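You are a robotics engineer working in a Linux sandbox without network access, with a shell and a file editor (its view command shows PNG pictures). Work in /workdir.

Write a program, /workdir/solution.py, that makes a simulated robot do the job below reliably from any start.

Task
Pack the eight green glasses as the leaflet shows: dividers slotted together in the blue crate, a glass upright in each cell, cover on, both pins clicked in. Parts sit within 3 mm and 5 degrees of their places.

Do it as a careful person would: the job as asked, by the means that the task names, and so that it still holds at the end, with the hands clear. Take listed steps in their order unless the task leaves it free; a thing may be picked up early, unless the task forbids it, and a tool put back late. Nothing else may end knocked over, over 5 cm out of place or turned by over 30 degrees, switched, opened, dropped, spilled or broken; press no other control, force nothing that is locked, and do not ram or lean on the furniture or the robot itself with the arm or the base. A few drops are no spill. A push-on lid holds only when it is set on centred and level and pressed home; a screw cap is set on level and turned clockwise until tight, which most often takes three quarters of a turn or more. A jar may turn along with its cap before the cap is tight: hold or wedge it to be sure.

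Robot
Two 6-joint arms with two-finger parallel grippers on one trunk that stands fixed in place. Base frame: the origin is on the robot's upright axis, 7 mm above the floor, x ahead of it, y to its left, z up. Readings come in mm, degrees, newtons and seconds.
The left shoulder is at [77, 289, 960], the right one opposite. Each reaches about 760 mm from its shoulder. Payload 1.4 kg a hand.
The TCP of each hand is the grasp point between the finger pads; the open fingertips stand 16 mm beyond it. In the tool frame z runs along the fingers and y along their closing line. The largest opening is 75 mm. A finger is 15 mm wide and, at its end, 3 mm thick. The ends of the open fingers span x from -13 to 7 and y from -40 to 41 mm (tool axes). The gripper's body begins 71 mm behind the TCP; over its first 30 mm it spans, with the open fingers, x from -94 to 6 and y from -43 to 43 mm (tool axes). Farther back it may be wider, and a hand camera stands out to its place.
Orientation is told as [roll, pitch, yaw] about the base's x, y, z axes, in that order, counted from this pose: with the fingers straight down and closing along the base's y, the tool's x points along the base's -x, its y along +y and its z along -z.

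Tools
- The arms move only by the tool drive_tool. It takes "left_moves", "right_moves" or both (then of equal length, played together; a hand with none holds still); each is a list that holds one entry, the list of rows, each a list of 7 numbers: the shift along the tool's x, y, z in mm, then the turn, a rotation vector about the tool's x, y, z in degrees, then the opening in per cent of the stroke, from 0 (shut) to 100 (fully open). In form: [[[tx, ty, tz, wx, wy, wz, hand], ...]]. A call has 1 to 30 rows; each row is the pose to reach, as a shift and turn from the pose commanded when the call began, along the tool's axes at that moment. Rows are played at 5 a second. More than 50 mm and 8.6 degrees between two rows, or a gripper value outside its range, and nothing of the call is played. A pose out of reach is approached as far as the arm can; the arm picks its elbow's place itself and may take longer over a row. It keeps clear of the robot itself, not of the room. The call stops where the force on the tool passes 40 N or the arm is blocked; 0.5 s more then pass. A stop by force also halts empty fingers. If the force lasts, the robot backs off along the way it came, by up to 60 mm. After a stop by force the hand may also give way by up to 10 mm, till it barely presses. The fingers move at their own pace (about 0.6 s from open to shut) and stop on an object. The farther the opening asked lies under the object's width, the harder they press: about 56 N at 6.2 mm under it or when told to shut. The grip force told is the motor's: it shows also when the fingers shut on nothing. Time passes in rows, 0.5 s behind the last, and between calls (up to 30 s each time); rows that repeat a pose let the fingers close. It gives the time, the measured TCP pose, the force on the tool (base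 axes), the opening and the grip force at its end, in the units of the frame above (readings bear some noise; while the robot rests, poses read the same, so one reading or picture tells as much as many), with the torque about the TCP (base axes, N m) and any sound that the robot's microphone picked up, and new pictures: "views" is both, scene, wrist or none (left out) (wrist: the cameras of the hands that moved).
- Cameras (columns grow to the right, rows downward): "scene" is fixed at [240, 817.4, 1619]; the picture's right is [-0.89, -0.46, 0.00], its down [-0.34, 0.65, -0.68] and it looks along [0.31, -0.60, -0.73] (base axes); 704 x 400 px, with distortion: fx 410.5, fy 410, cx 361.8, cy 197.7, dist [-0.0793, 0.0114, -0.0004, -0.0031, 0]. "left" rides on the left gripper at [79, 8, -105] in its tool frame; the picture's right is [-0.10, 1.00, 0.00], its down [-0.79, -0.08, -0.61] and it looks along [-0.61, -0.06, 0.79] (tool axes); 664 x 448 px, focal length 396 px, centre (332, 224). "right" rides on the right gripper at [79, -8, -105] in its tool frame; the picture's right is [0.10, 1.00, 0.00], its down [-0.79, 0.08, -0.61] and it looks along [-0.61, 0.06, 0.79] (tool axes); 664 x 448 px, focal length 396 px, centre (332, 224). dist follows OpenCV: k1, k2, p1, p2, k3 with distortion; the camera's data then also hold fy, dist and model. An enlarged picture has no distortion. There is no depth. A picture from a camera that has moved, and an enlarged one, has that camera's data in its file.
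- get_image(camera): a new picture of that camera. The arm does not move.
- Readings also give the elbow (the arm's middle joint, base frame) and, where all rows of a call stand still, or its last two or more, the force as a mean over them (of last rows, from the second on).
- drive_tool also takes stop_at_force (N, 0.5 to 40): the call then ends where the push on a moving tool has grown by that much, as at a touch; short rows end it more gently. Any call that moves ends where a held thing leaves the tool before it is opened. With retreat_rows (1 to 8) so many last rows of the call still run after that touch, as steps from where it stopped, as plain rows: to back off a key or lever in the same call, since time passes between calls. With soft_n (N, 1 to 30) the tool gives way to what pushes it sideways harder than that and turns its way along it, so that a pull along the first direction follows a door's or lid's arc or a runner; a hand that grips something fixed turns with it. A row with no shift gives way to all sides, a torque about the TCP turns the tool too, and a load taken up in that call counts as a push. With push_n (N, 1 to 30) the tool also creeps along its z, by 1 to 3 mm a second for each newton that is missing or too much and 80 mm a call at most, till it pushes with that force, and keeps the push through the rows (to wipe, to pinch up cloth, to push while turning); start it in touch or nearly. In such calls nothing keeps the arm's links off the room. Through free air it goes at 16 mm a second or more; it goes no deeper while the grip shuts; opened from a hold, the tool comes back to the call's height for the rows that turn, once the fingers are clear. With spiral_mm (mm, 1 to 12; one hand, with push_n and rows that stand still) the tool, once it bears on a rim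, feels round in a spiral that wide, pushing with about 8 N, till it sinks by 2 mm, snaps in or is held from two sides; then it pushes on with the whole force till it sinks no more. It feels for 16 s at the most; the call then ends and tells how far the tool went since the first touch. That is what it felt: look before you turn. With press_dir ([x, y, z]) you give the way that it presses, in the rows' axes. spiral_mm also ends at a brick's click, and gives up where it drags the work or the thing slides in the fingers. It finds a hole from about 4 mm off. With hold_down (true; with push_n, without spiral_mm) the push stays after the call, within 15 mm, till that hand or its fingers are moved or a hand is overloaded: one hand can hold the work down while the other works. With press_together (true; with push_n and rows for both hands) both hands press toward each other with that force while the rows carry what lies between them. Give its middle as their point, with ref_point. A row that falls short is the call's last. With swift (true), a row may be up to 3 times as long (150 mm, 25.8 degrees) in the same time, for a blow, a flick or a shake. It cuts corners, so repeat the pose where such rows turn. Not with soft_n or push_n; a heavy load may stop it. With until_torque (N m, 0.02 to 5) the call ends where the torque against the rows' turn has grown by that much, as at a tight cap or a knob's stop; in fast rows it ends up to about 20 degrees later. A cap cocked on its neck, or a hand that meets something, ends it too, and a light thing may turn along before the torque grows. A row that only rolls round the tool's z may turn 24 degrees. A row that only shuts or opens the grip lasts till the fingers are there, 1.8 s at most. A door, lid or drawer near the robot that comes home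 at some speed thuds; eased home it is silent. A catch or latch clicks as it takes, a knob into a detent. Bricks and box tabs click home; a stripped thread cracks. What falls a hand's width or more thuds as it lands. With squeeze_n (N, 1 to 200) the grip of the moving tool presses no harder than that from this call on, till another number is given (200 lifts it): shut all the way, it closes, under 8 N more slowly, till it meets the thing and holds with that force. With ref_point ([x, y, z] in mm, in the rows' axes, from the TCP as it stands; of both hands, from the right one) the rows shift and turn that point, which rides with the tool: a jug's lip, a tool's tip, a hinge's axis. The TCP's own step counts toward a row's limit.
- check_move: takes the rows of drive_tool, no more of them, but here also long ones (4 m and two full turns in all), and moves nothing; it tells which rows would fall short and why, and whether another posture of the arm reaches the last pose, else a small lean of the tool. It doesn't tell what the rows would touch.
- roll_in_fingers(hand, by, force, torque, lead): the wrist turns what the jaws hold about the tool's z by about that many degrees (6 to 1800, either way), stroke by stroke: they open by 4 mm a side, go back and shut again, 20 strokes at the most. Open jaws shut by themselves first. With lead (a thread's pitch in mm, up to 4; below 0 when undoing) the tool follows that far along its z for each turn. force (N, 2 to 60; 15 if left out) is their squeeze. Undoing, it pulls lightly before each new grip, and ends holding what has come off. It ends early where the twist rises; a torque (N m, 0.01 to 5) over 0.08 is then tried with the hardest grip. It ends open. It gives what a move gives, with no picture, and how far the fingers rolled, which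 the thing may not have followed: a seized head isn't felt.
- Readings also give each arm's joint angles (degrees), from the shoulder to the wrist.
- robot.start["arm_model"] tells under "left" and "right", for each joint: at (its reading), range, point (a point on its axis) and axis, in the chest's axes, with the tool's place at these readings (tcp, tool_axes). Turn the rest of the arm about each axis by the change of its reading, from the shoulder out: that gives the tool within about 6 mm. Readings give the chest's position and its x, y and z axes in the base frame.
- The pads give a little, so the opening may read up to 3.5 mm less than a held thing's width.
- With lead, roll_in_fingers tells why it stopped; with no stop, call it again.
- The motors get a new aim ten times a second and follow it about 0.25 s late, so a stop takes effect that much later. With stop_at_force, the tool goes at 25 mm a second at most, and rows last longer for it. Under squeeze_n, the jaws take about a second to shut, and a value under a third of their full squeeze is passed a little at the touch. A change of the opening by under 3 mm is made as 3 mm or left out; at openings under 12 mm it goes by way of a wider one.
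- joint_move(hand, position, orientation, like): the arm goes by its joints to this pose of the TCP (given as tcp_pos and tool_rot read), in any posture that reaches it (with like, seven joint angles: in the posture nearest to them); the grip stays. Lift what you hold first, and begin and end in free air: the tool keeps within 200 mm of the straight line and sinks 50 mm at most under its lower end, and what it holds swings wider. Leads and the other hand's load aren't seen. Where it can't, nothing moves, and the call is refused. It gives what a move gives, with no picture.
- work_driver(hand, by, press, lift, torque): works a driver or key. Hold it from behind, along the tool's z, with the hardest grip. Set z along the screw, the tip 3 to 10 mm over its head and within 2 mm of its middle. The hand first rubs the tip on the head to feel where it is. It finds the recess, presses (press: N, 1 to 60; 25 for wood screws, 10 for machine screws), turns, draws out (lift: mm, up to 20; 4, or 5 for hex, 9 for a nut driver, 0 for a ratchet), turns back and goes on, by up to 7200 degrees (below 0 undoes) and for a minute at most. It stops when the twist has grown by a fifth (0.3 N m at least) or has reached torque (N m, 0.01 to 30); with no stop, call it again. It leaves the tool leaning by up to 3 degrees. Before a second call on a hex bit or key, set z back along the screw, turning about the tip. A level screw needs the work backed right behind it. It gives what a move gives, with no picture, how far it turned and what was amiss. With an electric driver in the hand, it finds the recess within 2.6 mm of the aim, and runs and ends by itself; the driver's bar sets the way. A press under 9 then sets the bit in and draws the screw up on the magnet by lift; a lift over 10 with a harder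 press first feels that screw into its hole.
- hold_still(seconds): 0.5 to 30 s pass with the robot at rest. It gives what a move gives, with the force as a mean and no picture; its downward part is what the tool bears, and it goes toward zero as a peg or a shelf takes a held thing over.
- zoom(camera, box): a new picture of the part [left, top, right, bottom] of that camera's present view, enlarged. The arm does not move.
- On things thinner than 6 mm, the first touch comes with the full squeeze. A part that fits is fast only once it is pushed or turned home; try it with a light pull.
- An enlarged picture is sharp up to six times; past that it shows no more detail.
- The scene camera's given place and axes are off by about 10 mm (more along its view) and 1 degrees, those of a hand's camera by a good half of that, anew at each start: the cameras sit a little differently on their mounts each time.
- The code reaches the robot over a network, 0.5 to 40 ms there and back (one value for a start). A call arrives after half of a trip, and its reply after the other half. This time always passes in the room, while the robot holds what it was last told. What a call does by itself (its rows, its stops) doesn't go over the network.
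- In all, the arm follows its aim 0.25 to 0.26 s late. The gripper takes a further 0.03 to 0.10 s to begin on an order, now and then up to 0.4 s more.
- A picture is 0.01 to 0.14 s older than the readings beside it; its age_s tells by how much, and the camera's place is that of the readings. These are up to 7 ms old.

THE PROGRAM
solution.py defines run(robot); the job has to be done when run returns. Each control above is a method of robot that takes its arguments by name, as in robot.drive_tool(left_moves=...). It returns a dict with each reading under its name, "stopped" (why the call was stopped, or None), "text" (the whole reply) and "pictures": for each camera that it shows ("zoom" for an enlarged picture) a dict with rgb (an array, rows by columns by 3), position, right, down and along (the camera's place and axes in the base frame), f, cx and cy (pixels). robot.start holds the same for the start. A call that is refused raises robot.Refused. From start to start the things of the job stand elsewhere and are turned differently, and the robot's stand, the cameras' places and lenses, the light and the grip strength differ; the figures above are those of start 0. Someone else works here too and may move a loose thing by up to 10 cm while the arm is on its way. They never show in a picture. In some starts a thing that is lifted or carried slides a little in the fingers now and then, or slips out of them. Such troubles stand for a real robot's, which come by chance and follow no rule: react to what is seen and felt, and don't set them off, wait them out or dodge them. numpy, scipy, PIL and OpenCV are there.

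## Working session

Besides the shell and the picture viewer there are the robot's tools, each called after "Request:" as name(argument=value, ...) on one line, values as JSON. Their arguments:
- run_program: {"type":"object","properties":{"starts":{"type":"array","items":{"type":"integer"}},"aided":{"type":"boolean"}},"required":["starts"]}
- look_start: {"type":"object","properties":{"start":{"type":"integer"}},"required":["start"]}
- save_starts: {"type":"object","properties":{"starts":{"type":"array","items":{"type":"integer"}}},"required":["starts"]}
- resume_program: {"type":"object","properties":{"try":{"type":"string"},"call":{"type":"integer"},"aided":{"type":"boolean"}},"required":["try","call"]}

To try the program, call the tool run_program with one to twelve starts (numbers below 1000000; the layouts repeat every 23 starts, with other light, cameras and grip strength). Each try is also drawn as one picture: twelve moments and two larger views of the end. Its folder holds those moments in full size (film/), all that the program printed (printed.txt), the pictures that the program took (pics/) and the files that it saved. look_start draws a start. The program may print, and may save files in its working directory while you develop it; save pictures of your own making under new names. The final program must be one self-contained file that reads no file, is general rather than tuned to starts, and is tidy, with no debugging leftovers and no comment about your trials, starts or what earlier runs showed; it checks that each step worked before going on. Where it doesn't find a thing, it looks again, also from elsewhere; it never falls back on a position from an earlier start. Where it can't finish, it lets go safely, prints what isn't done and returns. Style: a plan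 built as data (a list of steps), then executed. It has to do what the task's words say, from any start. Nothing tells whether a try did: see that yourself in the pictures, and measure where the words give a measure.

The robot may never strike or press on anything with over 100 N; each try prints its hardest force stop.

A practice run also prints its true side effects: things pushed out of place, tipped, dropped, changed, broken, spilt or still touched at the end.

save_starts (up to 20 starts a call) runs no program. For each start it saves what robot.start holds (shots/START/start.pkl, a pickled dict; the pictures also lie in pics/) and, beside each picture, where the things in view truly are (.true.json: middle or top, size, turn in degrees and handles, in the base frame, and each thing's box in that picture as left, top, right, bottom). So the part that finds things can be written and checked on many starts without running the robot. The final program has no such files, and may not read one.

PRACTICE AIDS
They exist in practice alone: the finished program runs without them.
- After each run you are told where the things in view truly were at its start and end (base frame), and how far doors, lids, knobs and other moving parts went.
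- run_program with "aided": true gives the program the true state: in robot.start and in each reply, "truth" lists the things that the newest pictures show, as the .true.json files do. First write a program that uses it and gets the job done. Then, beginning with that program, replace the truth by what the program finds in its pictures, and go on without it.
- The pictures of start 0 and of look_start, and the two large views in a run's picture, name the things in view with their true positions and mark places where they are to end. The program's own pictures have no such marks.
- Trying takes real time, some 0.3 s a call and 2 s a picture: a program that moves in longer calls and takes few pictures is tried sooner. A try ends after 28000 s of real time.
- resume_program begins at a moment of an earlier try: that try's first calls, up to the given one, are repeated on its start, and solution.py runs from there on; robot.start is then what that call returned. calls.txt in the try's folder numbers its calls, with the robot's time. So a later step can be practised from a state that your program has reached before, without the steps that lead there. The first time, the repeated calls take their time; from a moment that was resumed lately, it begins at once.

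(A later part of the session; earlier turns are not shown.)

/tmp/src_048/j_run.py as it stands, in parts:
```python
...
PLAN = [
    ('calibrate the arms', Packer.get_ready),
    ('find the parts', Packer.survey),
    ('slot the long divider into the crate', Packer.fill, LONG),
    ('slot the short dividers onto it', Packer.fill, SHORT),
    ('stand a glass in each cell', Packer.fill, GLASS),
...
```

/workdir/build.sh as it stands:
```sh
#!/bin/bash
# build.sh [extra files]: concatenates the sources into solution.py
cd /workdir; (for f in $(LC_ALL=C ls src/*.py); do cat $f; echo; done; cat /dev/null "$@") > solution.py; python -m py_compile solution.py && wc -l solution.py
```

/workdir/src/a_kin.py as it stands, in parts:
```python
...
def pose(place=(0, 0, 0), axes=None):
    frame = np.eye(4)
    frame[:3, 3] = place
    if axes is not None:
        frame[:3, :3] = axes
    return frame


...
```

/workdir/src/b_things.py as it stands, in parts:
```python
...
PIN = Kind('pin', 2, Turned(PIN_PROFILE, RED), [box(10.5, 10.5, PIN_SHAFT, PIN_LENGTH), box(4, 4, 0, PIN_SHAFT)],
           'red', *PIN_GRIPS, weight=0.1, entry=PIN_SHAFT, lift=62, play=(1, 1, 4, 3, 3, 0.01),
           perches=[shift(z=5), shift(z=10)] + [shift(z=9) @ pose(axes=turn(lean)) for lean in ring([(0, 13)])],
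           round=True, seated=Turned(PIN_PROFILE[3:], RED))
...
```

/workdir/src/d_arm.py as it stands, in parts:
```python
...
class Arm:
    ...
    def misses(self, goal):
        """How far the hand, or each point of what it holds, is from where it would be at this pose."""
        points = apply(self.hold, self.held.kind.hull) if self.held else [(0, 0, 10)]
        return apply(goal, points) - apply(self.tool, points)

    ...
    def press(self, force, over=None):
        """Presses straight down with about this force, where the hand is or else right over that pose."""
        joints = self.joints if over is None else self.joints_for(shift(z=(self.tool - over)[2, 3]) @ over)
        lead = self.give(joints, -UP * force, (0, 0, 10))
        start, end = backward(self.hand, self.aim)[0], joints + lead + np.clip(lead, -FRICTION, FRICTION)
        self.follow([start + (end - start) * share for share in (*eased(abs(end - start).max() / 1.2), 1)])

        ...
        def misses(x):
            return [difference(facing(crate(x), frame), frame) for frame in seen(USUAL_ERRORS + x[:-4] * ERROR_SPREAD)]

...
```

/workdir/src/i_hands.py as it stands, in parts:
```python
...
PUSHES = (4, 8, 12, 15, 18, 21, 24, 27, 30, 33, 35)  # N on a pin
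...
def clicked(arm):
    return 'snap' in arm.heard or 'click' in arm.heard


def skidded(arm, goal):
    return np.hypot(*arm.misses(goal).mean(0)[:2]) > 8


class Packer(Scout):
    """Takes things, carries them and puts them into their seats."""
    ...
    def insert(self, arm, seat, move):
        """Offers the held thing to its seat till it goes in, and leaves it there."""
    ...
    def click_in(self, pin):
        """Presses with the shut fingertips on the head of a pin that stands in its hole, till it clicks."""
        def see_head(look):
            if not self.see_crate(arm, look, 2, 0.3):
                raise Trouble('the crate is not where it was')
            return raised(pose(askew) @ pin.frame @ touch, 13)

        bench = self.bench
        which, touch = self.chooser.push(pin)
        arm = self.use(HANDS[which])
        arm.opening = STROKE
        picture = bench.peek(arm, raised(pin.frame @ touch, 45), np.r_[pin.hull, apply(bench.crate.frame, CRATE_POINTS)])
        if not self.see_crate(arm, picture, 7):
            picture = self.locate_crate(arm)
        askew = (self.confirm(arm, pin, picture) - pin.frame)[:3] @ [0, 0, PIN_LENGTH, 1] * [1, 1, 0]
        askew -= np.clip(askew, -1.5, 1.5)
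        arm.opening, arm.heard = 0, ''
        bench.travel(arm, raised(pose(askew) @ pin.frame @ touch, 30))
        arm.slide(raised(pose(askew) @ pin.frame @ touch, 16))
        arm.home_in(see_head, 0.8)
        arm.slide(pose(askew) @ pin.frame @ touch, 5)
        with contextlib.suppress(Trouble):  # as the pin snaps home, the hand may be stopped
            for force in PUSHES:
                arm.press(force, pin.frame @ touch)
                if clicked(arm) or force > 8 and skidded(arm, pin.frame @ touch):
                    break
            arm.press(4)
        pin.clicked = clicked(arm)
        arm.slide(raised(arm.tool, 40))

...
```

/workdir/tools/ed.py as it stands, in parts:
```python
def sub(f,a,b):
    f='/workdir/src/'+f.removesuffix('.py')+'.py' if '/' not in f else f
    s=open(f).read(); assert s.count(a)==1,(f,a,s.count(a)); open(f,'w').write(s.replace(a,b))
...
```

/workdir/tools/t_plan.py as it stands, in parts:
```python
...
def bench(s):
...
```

```bash
cd /workdir && cat > exp/e114.py <<'E'

RESUME=[('052_start114',680)]
del PLAN[2:6]
E
./build.sh exp/dev.py exp/e114.py; cat tools/s.py tools/fin.py; sed -n '/^\[63[0-9]/,$p' runs/052_start114/out.txt | cut -c1-200 | head -70
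```

```text
2503 solution.py
"""s.py NNN : short summary of a batch"""
import sys,glob,re
for d in sorted(glob.glob(f'/workdir/runs/{sys.argv[1]}*'),key=lambda d:int(re.findall(r'start(\d+)',d)[0])):
    out=['']; L=open(d+'/out.txt').read().split('\n'); pos=''; seen={}
    def note(t):
        t=re.sub(r'None |, approached as far as the arm can: row.*?: ',' ',t).strip(); key=re.sub(r'[\d.]+','',t)[:40]; seen[key]=seen.get(key,0)+1
        if seen[key]<=2 or 'NOTE' in t: out.append(f'<{pos} {t[:80]}>')
    for l in L:
        m=re.match(r'\[(\d+) (\d+)s p(-?\d+)\] (.*)',l)
        if not m:
            if l and not l.startswith((' ','Traceback','<run_path>.Trouble')): note(l)
            elif l.startswith('<run'): out.append('FAIL:'+l[19:70])
            continue
        pos=f'c{m[1]}p{m[3]}'; t=m[4]
        if t.startswith('TAKE'): w=t.split(); out.append(w[1][0].upper()+w[2][:2]+re.findall(r'lean (\d+)',t)[0])
        elif t.startswith('offer'): out[-1]+='.'
        elif t.startswith('press') and not t.startswith(('press -> 5','press -> 6')): out[-1]+='!'
        elif t.startswith('CLICK_IN'): out.append('push')
        elif t.startswith('LOCATE'): out[-1]+='@'
        elif t.startswith('rock ->'): out[-1]+='~'+t[8]
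        elif t.startswith('REGRIP'): out[-1]+='G'
        elif t.startswith('SET_DOWN'): out[-1]+='>'
        elif t.startswith('CRATE_MOVE'):
            c=''.join(re.findall(r"', (\d)",t))
            if c[:5]!='13182': out.append(c)
        elif t.startswith('TEXT'):
            if 'snap' in t: out[-1]+='*'
            else: note(t[16:])
        elif t.startswith(('REFUSED','NOTE')): note(t)
        elif t.startswith('cpu'): out.append(f'[{m[2]}s p{m[3]} {t}]')
    print(d.split('_')[-1][5:]+':',' '.join(out),{k:n for k,n in seen.items() if n>2} or '')
"""fin.py NNN: true misses of the parts (mm sideways/height/tilt) as last seen"""
from lib import *
import re
NAMES={LONG:'long div',SHORT:'short div',GLASS:'dessert',COVER:'cover',PIN:'pin'}
for run in sorted(sum((glob.glob(f'/workdir/runs/{a}*') for a in sys.argv[1:]),[]),key=lambda d:int(re.findall(r'start(\d+)',d)[0])):
    P=pickle.load(open(run+'/dev.pkl','rb'))['pics']; out=[]; C=np.eye(4); res={}
    for d in P:
        T=d['truth'] or []; c=[t for t in T if 'blue glass' in t['name']]
        if not c: continue
        c=c[0]; C=facing(pose((*c['centre'][:2],c['foot_top_z'][0]),turn((0,0,c['yaw']))),C)
        for k,n in NAMES.items():
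            for i,s in enumerate(SEATS[k]):
                for t in T:
                    v=apply(inverse(C),(*t['centre'][:2],t['foot_top_z'][0]))-s[:3,3] if n in t['name'] and 'holder' not in t['name'] and 'centre' in t else np.ones(3)*99
                    if np.linalg.norm(v)<20: res[k.name,i]=(np.hypot(*v[:2]),v[2],t['tilt'])
    for k in NAMES:
        r=[v for (n,i),v in res.items() if n==k.name]
        out.append(k.name[:2]+('' if len(r)==k.count else '(%d!)'%len(r))+' '+' '.join('%.1f/%d/%d'%tuple(v) for v in (r if k is PIN else [np.max(r,0)] if r else [])))
    print(run.split('/')[-1],' | '.join(out))
[636 914s p191] ROUTE call 636 cpu 40
[636 914s p191] TAKE left pin [365.3  40.  744.6] tilt 88 lean 32 cost 3.9 grip 15
[638 919s p192]   fit see_thing 0.94 83 [ 0.6  0.  -1.6  0.   0.8 -0. ]
[642 923s p193]   fit see_thing 0.97 63 [ 0.4 -0.3  0.  -0.  -0.2 -0. ]
[644 926s p193] take -> width 19.2 lag [-0.1  0.5 -0.1  0.1 -0.1  0.1]
[646 928s p194]   fit see_held 0.66 21 [ 2.6 -0.2  4.5  0.3 -6.1  0. ]
[646 928s p194] see_held -> width 19.2 true-est [ 1.8 -0.6 -5.1] yaw 28.7 tilt 70/93.5
[648 934s p195]   fit see_held 0.61 19 [ 0.  -0.3  4.3 -0.4  6.5 -1.1]
[648 934s p195] see_held -> width 19.2 true-est [-4.2 -1.5  4.3] yaw 9.5 tilt 23/12.0
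[648 934s p195]   fit see_crate 0.89 201 [ 0.9  1.5 -1.  -0.1  0.5  0.2]
[652 939s p196]   fit see_held 0.62 18 [ 0.5 -0.2  4.1 -0.5  4.8 -1. ]
[652 939s p196] see_held -> width 19.2 true-est [-3.9  1.   1.6] yaw 9.0 tilt 12/1.7
[652 939s p196]   fit see_crate 0.77 79 [ 0.1  0.  -0.7 -0.   0.   0. ]
[654 940s p197]   fit see_held 0.65 17 [ 0.5 -0.3  5.1  0.3  2.2 -0.1]
[654 940s p197] see_held -> width 19.2 true-est [-5.2  2.   1.1] yaw 8.9 tilt 13/3.1
[654 940s p197]   fit see_crate 0.78 82 [ 0.4  0.2  0.   0.  -0.   0. ]
[656 941s p198]   fit see_held 0.65 17 [ 1.2 -0.2  4.6  0.4  0.3  0.1]
[656 941s p198] see_held -> width 19.2 true-est [-4.9  1.7  1. ] yaw 9.0 tilt 15/2.5
[656 941s p198]   fit see_crate 0.78 83 [-0.1  0.  -0.1  0.  -0.   0.1]
[658 942s p199]   fit see_held 0.70 21 [ 2.  -0.3  5.3  0.5 -4.6  0.2]
[658 942s p199] see_held -> width 19.2 true-est [-5.9  2.1  1.4] yaw 9.2 tilt 17/5.4
[658 942s p199]   fit see_crate 0.79 82 [-0.1 -0.2 -0.   0.   0.  -0. ]
[665 951s p199] press -> 8 [513.9 236.6 815.9] [0.7, 0.6, 7.1]
[666 953s p199] press -> 12 [509.9 249.9 795. ] [-1.9, 4.1, 9.6]
[666 953s p199] offer -> True (0, 0, 0) -12.3
[671 961s p200]   fit see_crate 1.00 130 [-0.7 -1.9 -1.2  0.1 -1.  -0.2]
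[671 961s p200]   fit seat_seen 0.32 20 [ -0.6  -0.5  11.2   6.1 -12.2   0.1]
[673 963s p201]   fit see_crate 0.96 131 [ 0.5  0.6  0.8  0.3 -0.1  0.1]
[673 963s p201]   fit seat_seen 0.19 13 [  0.    0.1   9.1   4.6 -12.5  -0.1]
[675 965s p202]   fit see_crate 0.97 150 [-0.   1.3 -1.3  0.2  0.1 -0.1]
[675 965s p202]   fit seat_seen 0.32 24 [  0.4  -0.7   6.8 -11.9  -4.4  -0.1]
[677 967s p203]   fit see_crate 1.00 126 [-0.7 -0.2 -0.2 -0.1 -0.   0. ]
[677 967s p203]   fit seat_seen 0.20 13 [ -0.1   0.5   9.9  -5.8 -10.5  -0.2]
the pin does not show in its seat
[680 970s p204] CARRY pin 1 call 680 cpu 41
[682 972s p205]   fit see_thing 0.55 30 [ 1.6 -0.1  1.3 -0.   0.4  0. ]
[684 974s p206]   fit see_thing 0.53 33 [-3.7 -2.1 -0.7 -2.3 -2.8  0. ]
[686 977s p207] ROUTE call 686 cpu 42
[686 977s p207] TAKE left pin [520.3 252.1 757.2] tilt 2 lean 2 cost 2.8 grip 20
[688 980s p208]   fit see_thing 0.23 16 [ 1.  -0.3  0.5 -0.   0.5 -0. ]
the pin is not where it was
[690 983s p208] CARRY pin 1 call 690 cpu 42
[692 984s p209]   fit see_thing 0.45 29 [-1.9  6.2 -4.8 -5.9  1.1  0. ]
[694 986s p210] ROUTE call 694 cpu 43
[694 986s p210] TAKE left pin [519.  246.8 760.9] tilt 0 lean 0 cost 3.7 grip 20
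[696 989s p211]   fit see_thing 0.25 18 [ 1.  -0.5  0.1 -0.8 -0.6  0. ]
the pin is not where it was
[698 992s p211] CARRY pin 1 call 698 cpu 43
[700 994s p212]   fit see_thing 0.58 35 [-0.2  5.4 -2.3 -6.1 -3.3  0. ]
[702 996s p213]   fit see_thing 0.60 38 [ 6.1 -0.5 -0.7  3.5  2.7  0. ]
[704 999s p214]   fit see_thing 0.50 32 [-3.2 -6.1 -2.5 -2.3  0.5  0. ]
[706 1001s p215] CARRY pin 1 call 706 cpu 44
[708 1003s p216]   fit see_thing 0.68 39 [ 3.4 -1.5 -0.1  1.1 -1.1  0. ]
[710 1005s p217] ROUTE call 710 cpu 45
[710 1005s p217] TAKE left pin [511.6 245.4 759.9] tilt 2 lean 2 cost 4.8 grip 20
[712 1008s p218]   fit see_thing 0.29 20 [ 4.3  3.4 -1.9  0.4  0.4 -0. ]
the pin is not where it was
[714 1010s p218] CARRY pin 1 call 714 cpu 45
[716 1013s p219] ROUTE call 716 cpu 45
[716 1013s p219] TAKE left pin [521.2 253.  761.1] tilt 1 lean 15 cost 2.6 grip 0
[718 1016s p220]   fit see_thing 0.36 33 [ 1.5  2.  -0.7 -0.5 -1.2  0. ]
[722 1021s p221]   fit see_thing 0.06 6 [ 0.4  0.1 -0.3 -0.   0.1  0. ]
the pin is not between the fingers
[724 1024s p221] CARRY pin 1 call 724 cpu 46
[726 1026s p222]   fit see_thing 0.52 34 [-2.7  6.3 -6.5 -0.9 -1.7 -0. ]
[728 1028s p223]   fit see_thing 0.67 42 [ 0.6  3.7 -0.2 -1.9  0.9 -0. ]
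[730 1030s p224]   fit see_thing 0.81 52 [ 5.9  3.3  0.1 -5.3  5.6  0. ]
[730 1030s p224] ROUTE call 730 cpu 47
[730 1030s p224] TAKE left pin [513.3 248.4 760.7] tilt 7 lean 10 cost 3.7 grip 21
[732 1032s p225]   fit see_thing 0.46 28 [-2.9  2.1 -0.8 -0.5  0.4  0. ]
```

Request:
resume_program(try="052_start114", call=680, aided=true)

```text
start 114: the program ran to its end; ended at 1189 s after 163 calls; force stops 0; side effects: none; picture: runs/055_start114/film.png
truly, at the start (base frame, mm): blue glass crate middle [503.0, 66.0, 760.0], turned 85.0 degrees; long divider middle [461.0, 441.0, 765.0], turned 8.0 degrees; short divider middle [529.0, 493.0, 765.0], turned 8.0 degrees; short divider middle [381.0, 471.0, 765.0], turned 8.0 degrees; short divider middle [449.0, 524.0, 765.0], turned 8.0 degrees; green dessert glass middle [638.0, -170.0, 778.0], turned -159.0 degrees; green dessert glass middle [643.0, -240.0, 778.0], turned -83.0 degrees; green dessert glass middle [710.0, -336.0, 775.0], turned -119.0 degrees; green dessert glass middle [554.0, -170.0, 778.0], turned -83.0 degrees; green dessert glass middle [563.0, -250.0, 778.0], turned -83.0 degrees; green dessert glass middle [573.0, -338.0, 778.0], turned -159.0 degrees; green dessert glass middle [441.0, -178.0, 778.0], turned -173.0 degrees; green dessert glass middle [495.0, -235.0, 778.0], turned 179.0 degrees; clear crate cover middle [476.0, 346.0, 778.0], turned 8.0 degrees; red locking pin middle [361.0, -306.0, 747.0], turned -1.0 degrees; red locking pin middle [421.0, -231.0, 755.0], turned -167.0 degrees
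truly, at the end (base frame, mm): blue glass crate middle [502.0, 67.0, 760.0], turned 85.0 degrees; long divider middle [502.0, 67.0, 761.0], turned -95.0 degrees; short divider middle [497.0, 3.0, 761.0], turned -5.0 degrees; short divider middle [502.0, 67.0, 761.0], turned -5.0 degrees; green dessert glass middle [535.0, 96.0, 774.0], turned -140.0 degrees; green dessert glass middle [476.0, 101.0, 774.0], turned -49.0 degrees; green dessert glass middle [481.0, 165.0, 774.0], turned -67.0 degrees; green dessert glass middle [524.0, -31.0, 774.0], turned -67.0 degrees; green dessert glass middle [470.0, 37.0, 774.0], turned -60.0 degrees; green dessert glass middle [530.0, 33.0, 774.0], turned -120.0 degrees; green dessert glass middle [540.0, 159.0, 774.0], turned -159.0 degrees; green dessert glass middle [464.0, -27.0, 774.0], turned -153.0 degrees; clear crate cover middle [502.0, 66.0, 806.0], turned -95.0 degrees; red locking pin middle [490.0, -85.0, 783.0], turned -179.0 degrees; red locking pin middle [515.0, 219.0, 783.0], turned -2.0 degrees; divider board middle [466.0, 411.0, 747.0], turned -82.0 degrees
```

```bash
cd /workdir && python3 tools/s.py 055; python3 tools/fin.py 055; grep -E "TAKE|SET_DOWN|offer|^the" runs/055_start114/out.txt | cut -c1-160; ./build.sh exp/dev.py
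```

```text
114:  < resumed 052_start114 680> Lpi45> Lpi13> Lpi32!!. push!!!!! push!!!!!!!! push!!!!!!!! push!!!!*!@ [1189s p36 cpu 7] 
055_start114 lo 0.0/0/0 | sh 0.9/0/0 | gl 1.2/0/0 | co 1.0/0/0 | pi 1.3/1/0 0.3/0/2
[682 972s p0] TAKE left pin [519.  248.  759.8] tilt 179 lean 45 cost 10.0 grip 40
[696 986s p4] SET_DOWN [414.2 293.6 753.3]
[707 1004s p6] TAKE left pin [424.7 313.6 752.5] tilt 103 lean 13 cost 0.7 grip 10
[717 1016s p9] SET_DOWN [370.5 193.1 745.3]
[727 1034s p11] TAKE left pin [358.9 175.3 744.2] tilt 88 lean 32 cost 4.4 grip 15
[750 1067s p17] offer -> True (0, 0, 0) -2.1
2500 solution.py
```

```bash
cd /workdir && sed -n '/^\[727/,$p' runs/055_start114/out.txt | grep -v "fit see_crate" | cut -c1-190 | head -80
```

```text
[727 1034s p11] ROUTE call 727 cpu 4
[727 1034s p11] TAKE left pin [358.9 175.3 744.2] tilt 88 lean 32 cost 4.4 grip 15
[730 1042s p12]   fit see_thing 0.92 82 [ 0.5  0.4 -2.7  0.1  0.8  0. ]
[734 1046s p13]   fit see_thing 0.97 63 [ 1.2 -0.1  0.   0.1 -0.2 -0. ]
[736 1049s p13] take -> width 19.5 lag [-0.1  0.5  0.2 -0.2  0.1  0.1]
[738 1051s p14]   fit see_held 0.96 26 [-0.1 -0.1 -0.2 -0.7  0.3 -1.3]
[738 1051s p14] see_held -> width 19.2 true-est [-2.1  1.4  1.5] yaw -17.0 tilt 87/86.9
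[740 1054s p15]   fit see_held 0.90 27 [ 0.1 -0.2 -0.3 -0.3  0.1 -0.8]
[740 1054s p15] see_held -> width 19.5 true-est [-1.  -0.1  0.9] yaw 3.8 tilt 2/1.0
[744 1059s p16]   fit see_held 0.82 23 [-0.1 -0.1  0.3  0.4  0.7  0.3]
[744 1059s p16] see_held -> width 19.2 true-est [-0.3  0.3  1.9] yaw 3.8 tilt 1/0.6
[746 1060s p17]   fit see_held 0.86 25 [ 0.2 -0.2 -0.3  0.   0.2 -0.4]
[746 1060s p17] see_held -> width 19.5 true-est [-1.4  0.5  1.8] yaw 3.8 tilt 1/0.9
[749 1066s p17] press -> 8 [515.5 228.3 808. ] [-1.0, -1.1, 7.3]
[750 1067s p17] press -> 12 [516.  228.7 804.4] [-3.0, -2.8, 13.7]
[750 1067s p17] offer -> True (0, 0, 0) -2.1
[755 1075s p18]   fit seat_seen 1.00 57 [-0.  -0.1  2.3  0.7 -0.6 -0. ]
[755 1075s p18] insert -> TRUE [array([0.2, 0.3, 5. , 3. ])]
[755 1075s p18] CLICK_IN call 755 cpu 5
[757 1079s p19]   fit seat_seen 0.99 78 [ 0.1 -1.   2.2  1.  -1.2  0. ]
[765 1087s p21] press -> 8 [508.7 223.  822.7] [-0.1, -0.2, 7.0]
[766 1089s p21] press -> 12 [506.7 223.5 821.2] [0.5, 0.7, 12.2]
[767 1090s p21] press -> 15 [506.3 223.5 820.2] [-1.2, 0.5, 15.1]
[768 1091s p21] press -> 18 [505.8 223.8 819.3] [-2.7, -0.1, 18.7]
[769 1093s p21] press -> 21 [505.3 223.9 818.2] [1.0, -0.3, 22.6]
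[771 1097s p21] click_in -> left lean 7 False [0.2 0.3 5.  3. ]
[773 1098s p22]   fit seat_seen 0.83 218 [ 0.2 -0.3  0.2 -0.3 -0.4 -0.1]
[773 1098s p22]   fit seat_seen 0.98 41 [ 0.  -1.   0.1  0.  -0.  -0.2]
[773 1098s p22] CLICK_IN call 773 cpu 5
[775 1100s p23]   fit seat_seen 1.00 68 [-0.1 -1.3  0.6 -2.7  0.6  0. ]
[784 1109s p25] press -> 8 [511.1 222.8 822.4] [-2.5, 0.5, 7.1]
[785 1110s p25] press -> 12 [509.7 223.1 821.3] [1.2, 0.0, 12.3]
[786 1112s p25] press -> 15 [509.4 223.5 820.5] [2.9, -0.2, 16.3]
[787 1113s p25] press -> 18 [509.1 223.4 819.8] [0.9, 0.2, 18.5]
[788 1114s p25] press -> 21 [508.8 223.8 818.8] [1.1, -0.3, 20.9]
[789 1116s p25] press -> 24 [507.9 223.8 817.9] [-0.3, 0.3, 23.9]
[790 1117s p25] press -> 27 [505.7 224.5 815.7] [-1.1, -0.4, 26.9]
[791 1118s p25] press -> 30 [504.5 224.7 811. ] [2.3, -0.4, 29.4]
[793 1123s p25] click_in -> left lean 8 False [0.1 1.3 4.  3. ]
[795 1124s p26]   fit seat_seen 0.80 214 [ 0.3 -0.3  0.2 -0.2 -0.4 -0.1]
[795 1124s p26]   fit seat_seen 1.00 41 [ 0.  -0.9  0.1  0.1 -0.  -0.2]
[795 1124s p26] CLICK_IN call 795 cpu 6
[797 1126s p27]   fit seat_seen 1.00 68 [-0.  -1.3  0.3 -2.6  0.6  0. ]
[806 1135s p29] press -> 8 [512. 222. 822.] [-0.9, 0.1, 7.0]
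[807 1136s p29] press -> 12 [510.1 222.6 820.6] [-3.8, 0.3, 12.9]
[808 1138s p29] press -> 15 [510.  222.7 820. ] [-1.0, 0.6, 14.9]
[809 1139s p29] press -> 18 [509.8 222.8 819.3] [-1.0, -0.3, 19.0]
[810 1141s p29] press -> 21 [509.5 222.7 818.4] [0.1, 0.6, 22.4]
[811 1142s p29] press -> 24 [508.2 223.3 817.3] [-1.3, -0.5, 23.6]
[812 1143s p29] press -> 27 [506.9 223.4 815.8] [1.5, -0.4, 26.5]
[813 1145s p29] press -> 30 [505.1 223.8 810.5] [-0.7, -0.7, 28.4]
[815 1149s p29] click_in -> left lean 8 False [0.1 1.3 4.  3. ]
[817 1151s p30]   fit seat_seen 0.84 221 [ 0.2 -0.3  0.2 -0.3 -0.4 -0.1]
[817 1151s p30]   fit seat_seen 0.95 39 [ 0.1 -1.   0.4  0.  -0.  -0.2]
[817 1151s p30] CLICK_IN call 817 cpu 6
[819 1153s p31]   fit seat_seen 1.00 68 [ 0.  -1.2  0.3 -2.6  0.4  0. ]
[828 1162s p33] press -> 8 [513.  222.8 821.9] [3.2, -0.7, 8.2]
[829 1163s p33] press -> 12 [512.5 222.8 820.7] [-0.5, -0.4, 11.2]
[830 1164s p33] press -> 15 [510.8 223.2 819.4] [-1.5, 0.7, 14.4]
[831 1166s p33] press -> 18 [510.8 223.5 818.9] [-0.5, -0.3, 17.5]
[832 1167s p33] TEXT drive_tool None heard: snap
[832 1167s p33] press -> 21 [510.8 223.5 815.9] [0.1, -0.2, 19.4]
[834 1171s p33] click_in -> left lean 9 True [0.1 1.3 3.  3. ]
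[836 1173s p34]   fit seat_seen 0.84 219 [ 0.2 -0.3  0.2 -0.2 -0.3 -0.1]
[836 1173s p34]   fit seat_seen 1.00 42 [ 0.1 -1.1  0.1  0.1 -0.1 -0.2]
[836 1173s p34] LOCATE_CRATE left
[838 1178s p35] locate_crate -> [503.6  70.  736.1] 85.35699706678507
[838 1178s p35]   fit seat_seen 0.00 0 [0. 0. 0. 0. 0. 0.]
[840 1180s p36]   fit seat_seen 0.84 43 [ 0.1  0.1  0.7 -0.3  0.3  0. ]
[840 1180s p36]   fit seat_seen 0.74 28 [ 0.3  0.2  1.7 -2.2 -0.   0. ]
[843 1189s p36] cpu 7
```

```bash
cd /workdir && sed -n '/^\[755/,/^\[834/p' runs/055_start114/out.txt | grep -E "see_crate|CLICK|press -> 8" | cut -c1-190; python3 tools/v.py 114:19,20,21,24,25,33; grep -n "PIN_HEAD" -A6 src/b_things.py | head -40
```

```text
[755 1075s p18]   fit see_crate 0.85 105 [ 0.6  0.1 -2.5  0.1 -0.7 -0.1]
[755 1075s p18] CLICK_IN call 755 cpu 5
[757 1079s p19]   fit see_crate 0.77 109 [ 0.6  1.3  0.5  0.4 -0.2 -0.1]
[760 1082s p20]   fit see_crate 0.78 98 [ 0.1  0.2 -0.   0.2  0.2  0. ]
[762 1082s p21]   fit see_crate 0.81 103 [ 0.   0.3  0.2  0.1  0.1 -0. ]
[765 1087s p21] press -> 8 [508.7 223.  822.7] [-0.1, -0.2, 7.0]
[773 1098s p22]   fit see_crate 0.85 261 [-1.3 -0.3  1.  -0.1  0.1  0.2]
[773 1098s p22] CLICK_IN call 773 cpu 5
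[775 1100s p23]   fit see_crate 0.75 113 [ 2.1 -0.2 -1.3 -0.3 -0.4 -0.2]
[778 1103s p24]   fit see_crate 0.73 92 [-0.6  0.3  0.1  0.2  0.2 -0. ]
[781 1104s p25]   fit see_crate 0.78 95 [-0.3  0.3  0.2  0.1  0.1 -0. ]
[784 1109s p25] press -> 8 [511.1 222.8 822.4] [-2.5, 0.5, 7.1]
[795 1124s p26]   fit see_crate 0.82 252 [-1.7 -0.2  1.  -0.1  0.1  0.1]
[795 1124s p26] CLICK_IN call 795 cpu 6
[797 1126s p27]   fit see_crate 0.74 111 [ 2.4 -0.2 -1.2 -0.2 -0.4 -0.2]
[800 1129s p28]   fit see_crate 0.66 85 [-0.2  0.4 -0.   0.1  0.1 -0.1]
[803 1131s p29]   fit see_crate 0.81 100 [-0.3 -0.1 -0.2  0.2  0.2  0.2]
[806 1135s p29] press -> 8 [512. 222. 822.] [-0.9, 0.1, 7.0]
[817 1151s p30]   fit see_crate 0.86 261 [-1.5  0.1  1.9 -0.1  0.2  0.2]
[817 1151s p30] CLICK_IN call 817 cpu 6
[819 1153s p31]   fit see_crate 0.76 114 [ 2.  -0.2 -2.2 -0.2 -0.5 -0.2]
[822 1156s p32]   fit see_crate 0.76 97 [0.4 0.2 0.4 0.2 0.1 0.2]
[825 1157s p33]   fit see_crate 0.81 101 [-0.8  0.2  0.9  0.1  0.2 -0.1]
[828 1162s p33] press -> 8 [513.  222.8 821.9] [3.2, -0.7, 8.2]
117:PIN_HEAD = Kind('pin', 0, PIN.shape, PIN.bulk, 'red', grips([(0, PIN_LENGTH)], range(-35, 56, 5)) @ shift(z=-16),
118-                widths=-SPARE, lift=30, round=True)
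119-CRATE = Kind('crate', 1, EMPTY_CRATE, [box(CRATE_BODY, CRATE_WIDTH, 0, FLOOR), *EMPTY_CRATE.blocks], 'blue',
120-             shift(y=(INNER_WIDTH + CRATE_WIDTH) / 2) @ bite(grips([(-40, 38), (24, 38)], range(-20, 41, 10)), 24),
121-             widths=10.5, weight=4.4, lift=25)
122-HOLDER = Kind('pin holder', 1, holder_shape(), [box(*HOLDER_SIZE[:2], 0, HOLDER_SIZE[2])], 'white')
123-SEATS = {  # where the parts go, in the crate's frame
```

View /workdir/view/a.png

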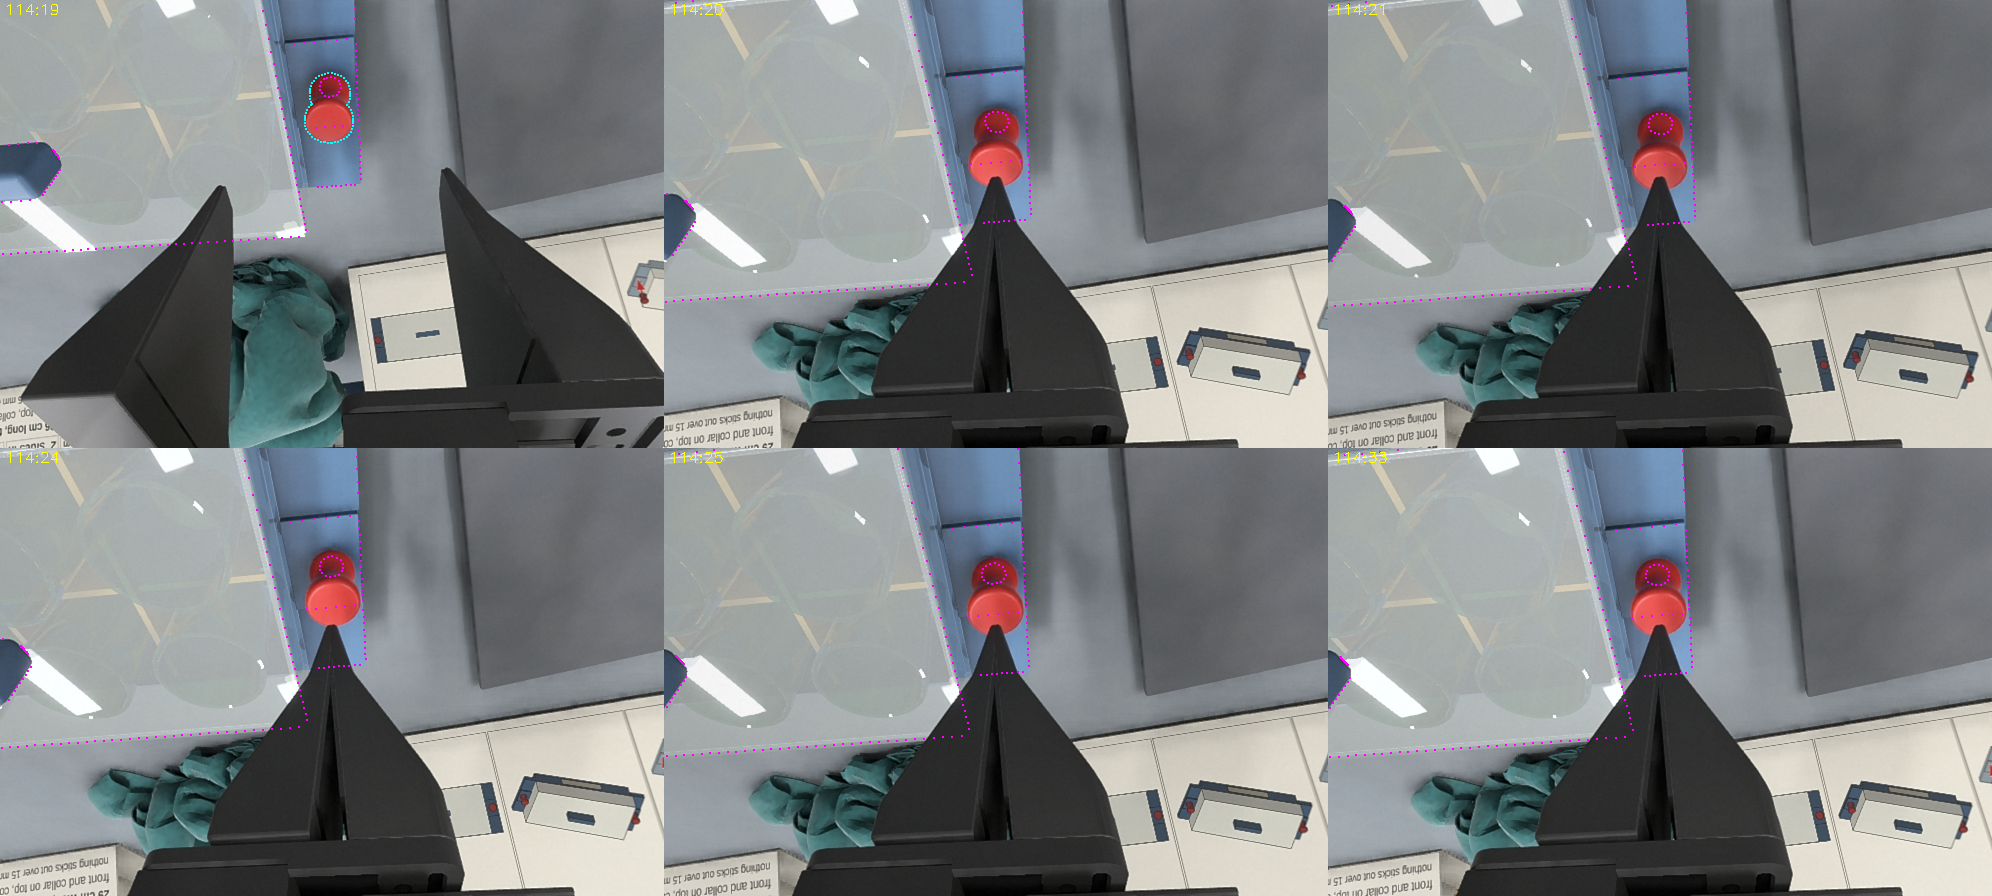

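```bash
cd /workdir && for b in 049 052; do python3 tools/s.py $b | sed -E 's/^([0-9]+):.*[LR]co[0-9]+/\1: /' | cut -c1-330; done
```

```text
100: @ Lcr0>@ Llo5.@ Lsh5. Lsh5. Lsh5.@ Rgl15. Lgl15. Rgl15. Rgl20. Lgl13 <c392p125 stopped in row 8 (left hand): the held thing left the tool; the commanded pose i> <c392p125 the left arm was stopped: stopped in row 8 (left hand): the held thing left the > Lgl25. Rgl26.................... Rgl31.... <c1025p333 the left hand find
101: .@ Rpi18> Lpi43!!. push!!!*! Rpi37> Rpi31!!. push!*!@ [983s p215 cpu 46] 
102: .@ Rpi50> Lpi31!!. push!!!!*! Rpi32!!. push!!!!*!@ [986s p219 cpu 39] 
103: .@ Rpi32!!. push!!!!!!!! push!!!!!*! Rpi2> Lpi43!!. push!!!!*!@ [1108s p234 cpu 65] 
104:  Llo5..G.@ Lsh5. Lsh10. Lsh15.@G <c269p90 left hand out of reach the arm can't take that pose from this posture; short by >@@@G <c355p123 the fingers missed the short divider> Lsh10 <c398p139 the short divider is not where it was> Lsh10 <c402p140 the short divider is not where it was> Lsh40 Lsh10 Lsh40 Lsh10 <c418p144 Not d
105: .@ Rpi42!!. push!!!*! Lpi50!!. push!!*!@ [1029s p218 cpu 52] 
106: .@ Rpi2> Rpi32!!. push!!!!!! push!!!!!!! push!!!!!!!*! Rpi2> Lpi32!!. push!*!@ [1194s p251 cpu 50] 
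107: ..@ Rpi32!!. push!!!!*! Rpi2> Lpi32!!. push!!!!! push!!!!! push!!!!*!@ [1165s p236 cpu 60] 
108: .@ Lpi50!!. push!!*! Rpi26!!. push!!!!!!!! push!!!!*!@ [1048s p222 cpu 58] 
109: .@ Rpi28> Rpi32!!. push!*! Rpi2> Lpi42!!. push!!!!*!@ [1087s p239 cpu 55] 
110: .@ Rpi31!!. push!!!! push!!!!!*! Rpi2> Lpi32!!. push!!!!*!@ [1204s p245 cpu 63] 
111: .@ Rpi2> Lpi31!!.* Rpi38!!. push!!!*!@ [969s p209 cpu 52] 
104: .@ Rpi0!!.!!.!!.!!.!!. push!!!*! Rpi2> Lpi32!!. push!!*!@ [1068s p230 cpu 46] 
112: ....@ Rpi0!!. push!!!!!!* Rpi2> Lpi32!!. push!!!!*!@ [1125s p237 cpu 51] 
113: .@ Rpi30!!. push!!!*! Rpi2 <c707p213 the hand does not get down to the pin> Rpi1> Lpi37!!.!!. push!!!*!@ [1084s p237 cpu 43] 
114: .@ Rpi38!!. push!!!!!*! Rpi2> Lpi32!!. <c677p203 the pin does not show in its seat> Lpi2 <c688p208 the pin is not where it was> Lpi0 <c696p211 the pin is not where it was> Lpi2 Lpi15 <c722p221 the pin is not between the fingers> Lpi10 <c736p226 the pin is not between the fingers> Lpi15 Lpi5 Lpi2 <c763p235 Not done: click bo
115: .@ Rpi17> Lpi26!!. push!!*! Rpi10> Rpi32!!. push!!!!*!@ [1071s p223 cpu 55] 
116: .@ Rpi37!!. push!!!!*! Rpi2> Lpi32!!. push!!!!!*!@ [974s p209 cpu 42] 
117: .@ Rpi32!!. push!!*! Rpi13> Lpi32!!. push!!!*!@ [1262s p266 cpu 74] 
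118: .@ Rpi2> Rpi32!!. push!!!*! Rpi3> Lpi31!*!.@ [979s p227 cpu 39] 
119: .@ Rpi30!!. push!!!*! Lpi18> Lpi37 <c676p201 the hand does not get down to the pin> Lpi38 <c686p203 the hand does not get down to the pin> Lpi36!!. push!!!!*!@ [1024s p217 cpu 42] 
120: .@ Rpi15!!.!!. <c704p208 right hand out of reach joint 4 at its end (1 is at the shoulder); short by 10.0>!!.!!.!!. push!!!*! Rpi15!!.!!. push!!!*!@ [1106s p239 cpu 62] 
121: .@ Rpi2> Lpi31!*!. Rpi10> Rpi32!!. push!!!*!@ [985s p211 cpu 52] 
122: @ Lcr0>@ Llo5.@ Lsh1. Lsh1. Lsh5.@ Rgl10. Rgl0. Rgl10. Rgl10. Rgl15. Lgl0. Rgl20. Lgl20. Rgl25. Rgl30 <c615p184 stopped in row 8 (right hand): the held thing left the tool; the commanded pose > <c615p184 the right arm was stopped: stopped in row 8 (right hand): the held thing left th> <c620p185 the left hand finds no place 
```

```bash
cd /workdir && for r in 049_start103 049_start106 049_start107 049_start108 049_start110; do echo $r; sed -n '/CLICK_IN/,$p' runs/$r/out.txt | grep -E "press ->|click_in|CLICK_IN|TAKE|insert" | sed -E 's/^\[([0-9]+) [0-9]+s p[0-9]+\]/\1/; s/ \[-?[0-9.]+, .*//' | awk '/press/{printf "%s:%s %s %s%s | ", $4,$5,$6,$7,$8; next}{print "\n  " $0}' | cut -c1-330; done
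```

```text
049_start103

  682 CLICK_IN call 682 cpu 61
8:[458.7 -91.4 832.7] | 12:[457. -91.3 831.7] | 15:[455.9 -91.4 831.1] | 18:[455.8 -91.6 830.7] | 21:[455.4 -91.4 830.] | 24:[454.8 -91.7 829.2] | 27:[452.9 -92.8 827.1] | 30:[451.7 -93.5 822.8] | 
  701 click_in -> right lean 8 False [-0.8 -0.9  4.   3. ]

  703 CLICK_IN call 703 cpu 61
8:[461.3 -89.4 832.7] | 12:[460.9 -89.5 831.8] | 15:[459.1 -89.1 831.] | 18:[458. -88.9 830.5] | 21:[457.8 -88.6 829.9] | 24:[458.2 -88.5 826.2] | 
  721 click_in -> right lean 9 True [ 0.2 -1.1  4.   3. ]

  725 TAKE right pin [ 462.5 -365.1  756.2] tilt 88 lean 2 cost 0.7 grip 10

  754 TAKE left pin [ 416.6 -234.8  755.6] tilt 88 lean 43 cost 4.3 grip 18
8:[405. 218.2 820.4] | 12:[405.2 218.8 818.3] | 
  789 insert -> TRUE [array([-0.4,  0.2,  5. ,  1. ])]

  789 CLICK_IN call 789 cpu 65
8:[404.2 211.6 833.7] | 12:[402.9 212. 832.6] | 15:[402.4 212.2 831.3] | 18:[402.2 212. 830.7] | 21:[402.5 211.8 827.4] | 
  807 click_in -> left lean 3 True [-0.4  0.2  5.   1. ]
049_start106

  746 CLICK_IN call 746 cpu 46
8:[490.4 42.8 825.4] | 12:[488.1 43.3 823.8] | 15:[487.7 43.4 823.] | 18:[486.9 44. 822.4] | 21:[486.3 44.2 821.4] | 24:[484.6 45. 819.3] | 
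  765 click_in -> left lean 14 False [-0.6 -0.6  5.   2. ]

  767 CLICK_IN call 767 cpu 47
8:[491.8 42.3 825.8] | 12:[489.6 42.7 823.9] | 15:[489. 43.3 823.1] | 18:[488.4 43.5 822.6] | 21:[487.6 43.6 821.8] | 24:[486.1 44.5 819.9] | 27:[484.6 45.2 817.2] | 
  787 click_in -> left lean 14 False [0.4 1.2 4.  3. ]

  789 CLICK_IN call 789 cpu 47
8:[493.2 41.7 825.4] | 12:[491.2 41.8 823.9] | 15:[490.6 42.1 823.3] | 18:[490.3 42.1 822.9] | 21:[489. 42.7 821.7] | 24:[487.8 43.5 819.9] | 27:[486.3 44.5 816.] | 30:[487. 44.5 811.5] | 
  812 click_in -> left lean 15 True [-0.1  0.3  4.   2. ]

  817 TAKE right pin [ 485.4 -137.5  754.2] tilt 88 lean 2 cost 0.5 grip 10

  838 TAKE left pin [361.4  -4.6 749.4] tilt 88 lean 32 cost 3.6 grip 15
8:[352.2 319.4 813.2] | 12:[352.3 319.8 809.4] | 
  868 insert -> TRUE [array([-0.3,  1.1,  2. ,  1. ])]

  868 CLICK_IN call 868 cpu 50
8:[358. 314.7 824.1] | 12:[357.9 315. 821.8] | 
  881 click_in -> left lean 1 True [-0.3  1.1  2.   1. ]
049_start107

  690 CLICK_IN call 690 cpu 55
8:[ 405.5 -310.6820.7] | 12:[ 404.4 -310.6820.1] | 15:[ 404.1 -310.9819.1] | 18:[ 404.3 -310.9818. | 21:[ 404.4 -311.2814.7] | 
  706 click_in -> right lean 3 True [ 0.2 -0.7  5.   1. ]

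  710 TAKE right pin [ 305.9 -481.9  742.4] tilt 88 lean 2 cost 4.9 grip 37

  734 TAKE left pin [490.5  45.4 747.4] tilt 88 lean 32 cost 4.0 grip 15
8:[472.5 -5. 804.8] | 12:[472.2 -4.7 801.8] | 
  763 insert -> TRUE [array([-0.4,  1.6,  4. ,  1. ])]

  763 CLICK_IN call 763 cpu 58
8:[463.9 -8.9 818.] | 12:[463.4 -8.8 817.1] | 15:[462.9 -8.3 816.1] | 18:[462.5 -7.9 815.2] | 21:[461. -6.4 813.] | 
  780 click_in -> left lean 14 False [-0.4  1.6  4.   1. ]

  782 CLICK_IN call 782 cpu 59
8:[463.1 -10.2 818.] | 12:[461.6 -9.9 816.6] | 15:[461.4 -9.3 815.6] | 18:[461.3 -8.9 814.8] | 21:[459.8 -7.5 812.8] | 
  802 click_in -> left lean 13 False [0.6 1.8 3.  2. ]

  804 CLICK_IN call 804 cpu 60
8:[463.5 -16.4 819.7] | 12:[461.4 -17.3 818.2] | 15:[461.1 -17.5 817.5] | 18:[460.4 -18.8 814.7] | 21:[459.9 -19.2 813.7] | 
  821 click_in -> right lean 13 True [0.6 1.8 3.  2. ]
049_start108

  693 CLICK_IN call 693 cpu 55
8:[320.1 317.1 822.3] | 12:[320.8 317.4 822.4] | 15:[319.9 318.2 818.4] | 
  708 click_in -> left lean 1 True [0.2 0.  3.  2. ]

  713 TAKE right pin [ 581.5 -187.6  748.1] tilt 88 lean 26 cost 5.5 grip 16
8:[426.1 19. 803.8] | 12:[426.1 18.9 800.7] | 
  741 insert -> TRUE [array([ 0.7, -0.4,  4. ,  2. ])]

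  741 CLICK_IN call 741 cpu 57
8:[418.5 25.7 818.7] | 12:[416.8 24.3 817.3] | 15:[416.2 24.2 815.7] | 18:[416.1 24. 815.2] | 21:[415.3 24. 814.] | 24:[414.4 23.4 812.5] | 27:[413.5 22.8 810.9] | 30:[412.4 21.9 805.8] | 
  761 click_in -> right lean 9 False [ 0.7 -0.4  4.   2. ]

  763 CLICK_IN call 763 cpu 58
8:[418.4 25.9 817.8] | 12:[417.1 24.7 816.7] | 15:[416.7 24.4 815.7] | 18:[416.6 24.5 814.9] | 21:[416.6 24.1 811.6] | 
  779 click_in -> right lean 8 True [ 0.4 -1.3  3.   3. ]
049_start110

  740 CLICK_IN call 740 cpu 59
8:[490.9 -0.2 820.] | 12:[489.3 -0.2 818.4] | 15:[488.4 -0.4 817.1] | 18:[487.8 -0.3 816.3] | 
  757 click_in -> left lean 13 False [0.2 1.  5.  2. ]

  759 CLICK_IN call 759 cpu 59
8:[496.4 -1.8 820.8] | 12:[493.9 -1.3 818.6] | 15:[492.2 -1.4 817.7] | 18:[491.6 -1.6 817.] | 21:[490.3 -1.1 813.5] | 24:[488.5 -1.2 810.3] | 
  778 click_in -> left lean 15 True [-0.2  0.1  4.   3. ]

  783 TAKE right pin [ 423.1 -229.5  749.9] tilt 88 lean 2 cost 0.5 grip 10

  805 TAKE left pin [338.3   7.4 744.4] tilt 88 lean 32 cost 3.6 grip 15
8:[372. 288. 809.5] | 12:[371.7 288.4 804.8] | 
  837 insert -> TRUE [array([ 0.3, -2.3,  5. ,  2. ])]

  837 CLICK_IN call 837 cpu 62
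8:[375.3 279.6 821.7] | 12:[375.2 279.7 820.7] | 15:[375.2 279.8 819.5] | 18:[375. 279.2 818.6] | 21:[374.7 279.4 814.3] | 
  854 click_in -> left lean 1 True [ 0.3 -2.3  5.   2. ]
```

```bash
cd /workdir && cat tools/ed.py && cat > /tmp/e.py <<'E'
import sys; sys.path.insert(0,'tools')
from ed import *
sub('i_hands',"""            for force in PUSHES:
                arm.press(force, pin.frame @ touch)
                if clicked(arm) or force > 8 and skidded(arm, pin.frame @ touch):
                    break
""","""            aim = pin.frame @ touch
            for force in PUSHES:
                arm.press(force, aim)
                if clicked(arm) or force > 12 and skidded(arm, pin.frame @ touch):
                    break
                aim = pose(arm.misses(pin.frame @ touch)[0]) @ aim  # the soft wrist gives way sideways
""")
E
python3 /tmp/e.py; cat > exp/e_push.py <<'E'

RESUME=[('049_start103',682),('049_start106',746),('049_start107',763),('049_start108',741),('049_start110',740)]
def experiment(robot):
    J=Packer(robot)
    for t in J.bench.things: t.qualms=0.
    for _ in range(4):
        proud=[p for p in J.bench.packed if p.kind is PIN and not p.clicked]
        if not proud: break
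        J.click_in(proud[0])
E
./build.sh exp/dev.py exp/e_push.py
```

```text
def sub(f,a,b):
    f='/workdir/src/'+f.removesuffix('.py')+'.py' if '/' not in f else f
    s=open(f).read(); assert s.count(a)==1,(f,a,s.count(a)); open(f,'w').write(s.replace(a,b))
def between(f,a,z,b):
    f='/workdir/src/'+f.removesuffix('.py')+'.py' if '/' not in f else f
    s=open(f).read(); assert s.count(a)==1,(f,a,s.count(a)); i=s.index(a); j=s.index(z,i+1) if z else len(s); open(f,'w').write(s[:i]+b+s[j:])
2511 solution.py
```

Request:
resume_program(try="049_start106", call=746, aided=true)

```text
start 106: the program ran to its end; ended at 1056 s after 40 calls; force stops 0; side effects: none; picture: runs/056_start106/film.png
truly, at the start (base frame, mm): blue glass crate middle [424.0, 175.0, 762.0], turned 117.0 degrees; long divider middle [403.0, 535.0, 767.0], turned 12.0 degrees; short divider middle [467.0, 592.0, 767.0], turned 12.0 degrees; short divider middle [321.0, 561.0, 767.0], turned 12.0 degrees; short divider middle [385.0, 617.0, 767.0], turned 12.0 degrees; green dessert glass middle [614.0, -34.0, 780.0], turned -77.0 degrees; green dessert glass middle [632.0, -112.0, 780.0], turned -77.0 degrees; green dessert glass middle [650.0, -190.0, 780.0], turned -77.0 degrees; green dessert glass middle [536.0, -52.0, 780.0], turned -77.0 degrees; green dessert glass middle [554.0, -130.0, 780.0], turned -77.0 degrees; green dessert glass middle [572.0, -208.0, 780.0], turned -77.0 degrees; green dessert glass middle [458.0, -71.0, 780.0], turned -77.0 degrees; green dessert glass middle [386.0, -127.0, 778.0], turned -156.0 degrees; clear crate cover middle [423.0, 441.0, 780.0], turned 12.0 degrees; red locking pin middle [526.0, -246.0, 757.0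], turned -71.0 degrees; red locking pin middle [481.0, -139.0, 757.0], turned 156.0 degrees
truly, at the end (base frame, mm): blue glass crate middle [425.0, 174.0, 762.0], turned 117.0 degrees; long divider middle [424.0, 175.0, 763.0], turned -63.0 degrees; short divider middle [454.0, 118.0, 763.0], turned 27.0 degrees; short divider middle [395.0, 232.0, 763.0], turned 27.0 degrees; short divider middle [425.0, 175.0, 763.0], turned 27.0 degrees; green dessert glass middle [465.0, 159.0, 776.0], turned -65.0 degrees; green dessert glass middle [494.0, 103.0, 776.0], turned -36.0 degrees; green dessert glass middle [381.0, 190.0, 776.0], turned -50.0 degrees; green dessert glass middle [437.0, 218.0, 776.0], turned -56.0 degrees; green dessert glass middle [443.0, 77.0, 776.0], turned -30.0 degrees; green dessert glass middle [413.0, 133.0, 776.0], turned -30.0 degrees; green dessert glass middle [408.0, 274.0, 776.0], turned -49.0 degrees; green dessert glass middle [354.0, 247.0, 776.0], turned -127.0 degrees; clear crate cover middle [424.0, 175.0, 808.0], turned -63.0 degrees; red locking pin middle [494.0, 39.0, 786.0], turned -101.0 degrees; red locking pin middle [481.0, -139.0, 757.0], turned 156.0 degrees
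```

Request:
resume_program(try="049_start107", call=763, aided=true)

```text
start 107: the program ran to its end; ended at 1114 s after 21 calls; force stops 0; side effects: none; picture: runs/057_start107/film.png
truly, at the start (base frame, mm): blue glass crate middle [538.0, -241.0, 755.0], turned 144.0 degrees; long divider middle [614.0, 148.0, 760.0], turned -13.0 degrees; short divider middle [696.0, 172.0, 760.0], turned -13.0 degrees; short divider middle [550.0, 206.0, 760.0], turned -13.0 degrees; short divider middle [633.0, 230.0, 760.0], turned -13.0 degrees; green dessert glass middle [586.0, -461.0, 773.0], turned -103.0 degrees; green dessert glass middle [568.0, -539.0, 773.0], turned -103.0 degrees; green dessert glass middle [409.0, -368.0, 770.0], turned -98.0 degrees; green dessert glass middle [515.0, -431.0, 773.0], turned -157.0 degrees; green dessert glass middle [490.0, -520.0, 773.0], turned -103.0 degrees; green dessert glass middle [472.0, -598.0, 773.0], turned -103.0 degrees; green dessert glass middle [316.0, -545.0, 770.0], turned -78.0 degrees; green dessert glass middle [412.0, -502.0, 773.0], turned -103.0 degrees; clear crate cover middle [592.0, 54.0, 772.0], turned -13.0 degrees; red locking pin middle [560.0, -598.0, 749.0], turned -12.0 degrees; red locking pin middle [310.0, -481.0, 741.0], turned 16.0 degrees
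truly, at the end (base frame, mm): blue glass crate middle [443.0, -162.0, 755.0], turned -102.0 degrees; long divider middle [442.0, -162.0, 756.0], turned -102.0 degrees; short divider middle [443.0, -163.0, 756.0], turned -12.0 degrees; short divider middle [456.0, -100.0, 756.0], turned -12.0 degrees; green dessert glass middle [492.0, -75.0, 769.0], turned -54.0 degrees; green dessert glass middle [480.0, -137.0, 769.0], turned -46.0 degrees; green dessert glass middle [433.0, -62.0, 769.0], turned -139.0 degrees; green dessert glass middle [420.0, -125.0, 769.0], turned -107.0 degrees; green dessert glass middle [453.0, -262.0, 769.0], turned -134.0 degrees; green dessert glass middle [466.0, -200.0, 769.0], turned -41.0 degrees; green dessert glass middle [395.0, -251.0, 769.0], turned -119.0 degrees; green dessert glass middle [407.0, -188.0, 769.0], turned -40.0 degrees; clear crate cover middle [442.0, -163.0, 800.0], turned -102.0 degrees; red locking pin middle [411.0, -312.0, 777.0], turned -90.0 degrees; red locking pin middle [473.0, -13.0, 777.0], turned 50.0 degrees; divider board middle [607.0, 119.0, 742.0], turned -103.0 degrees
```

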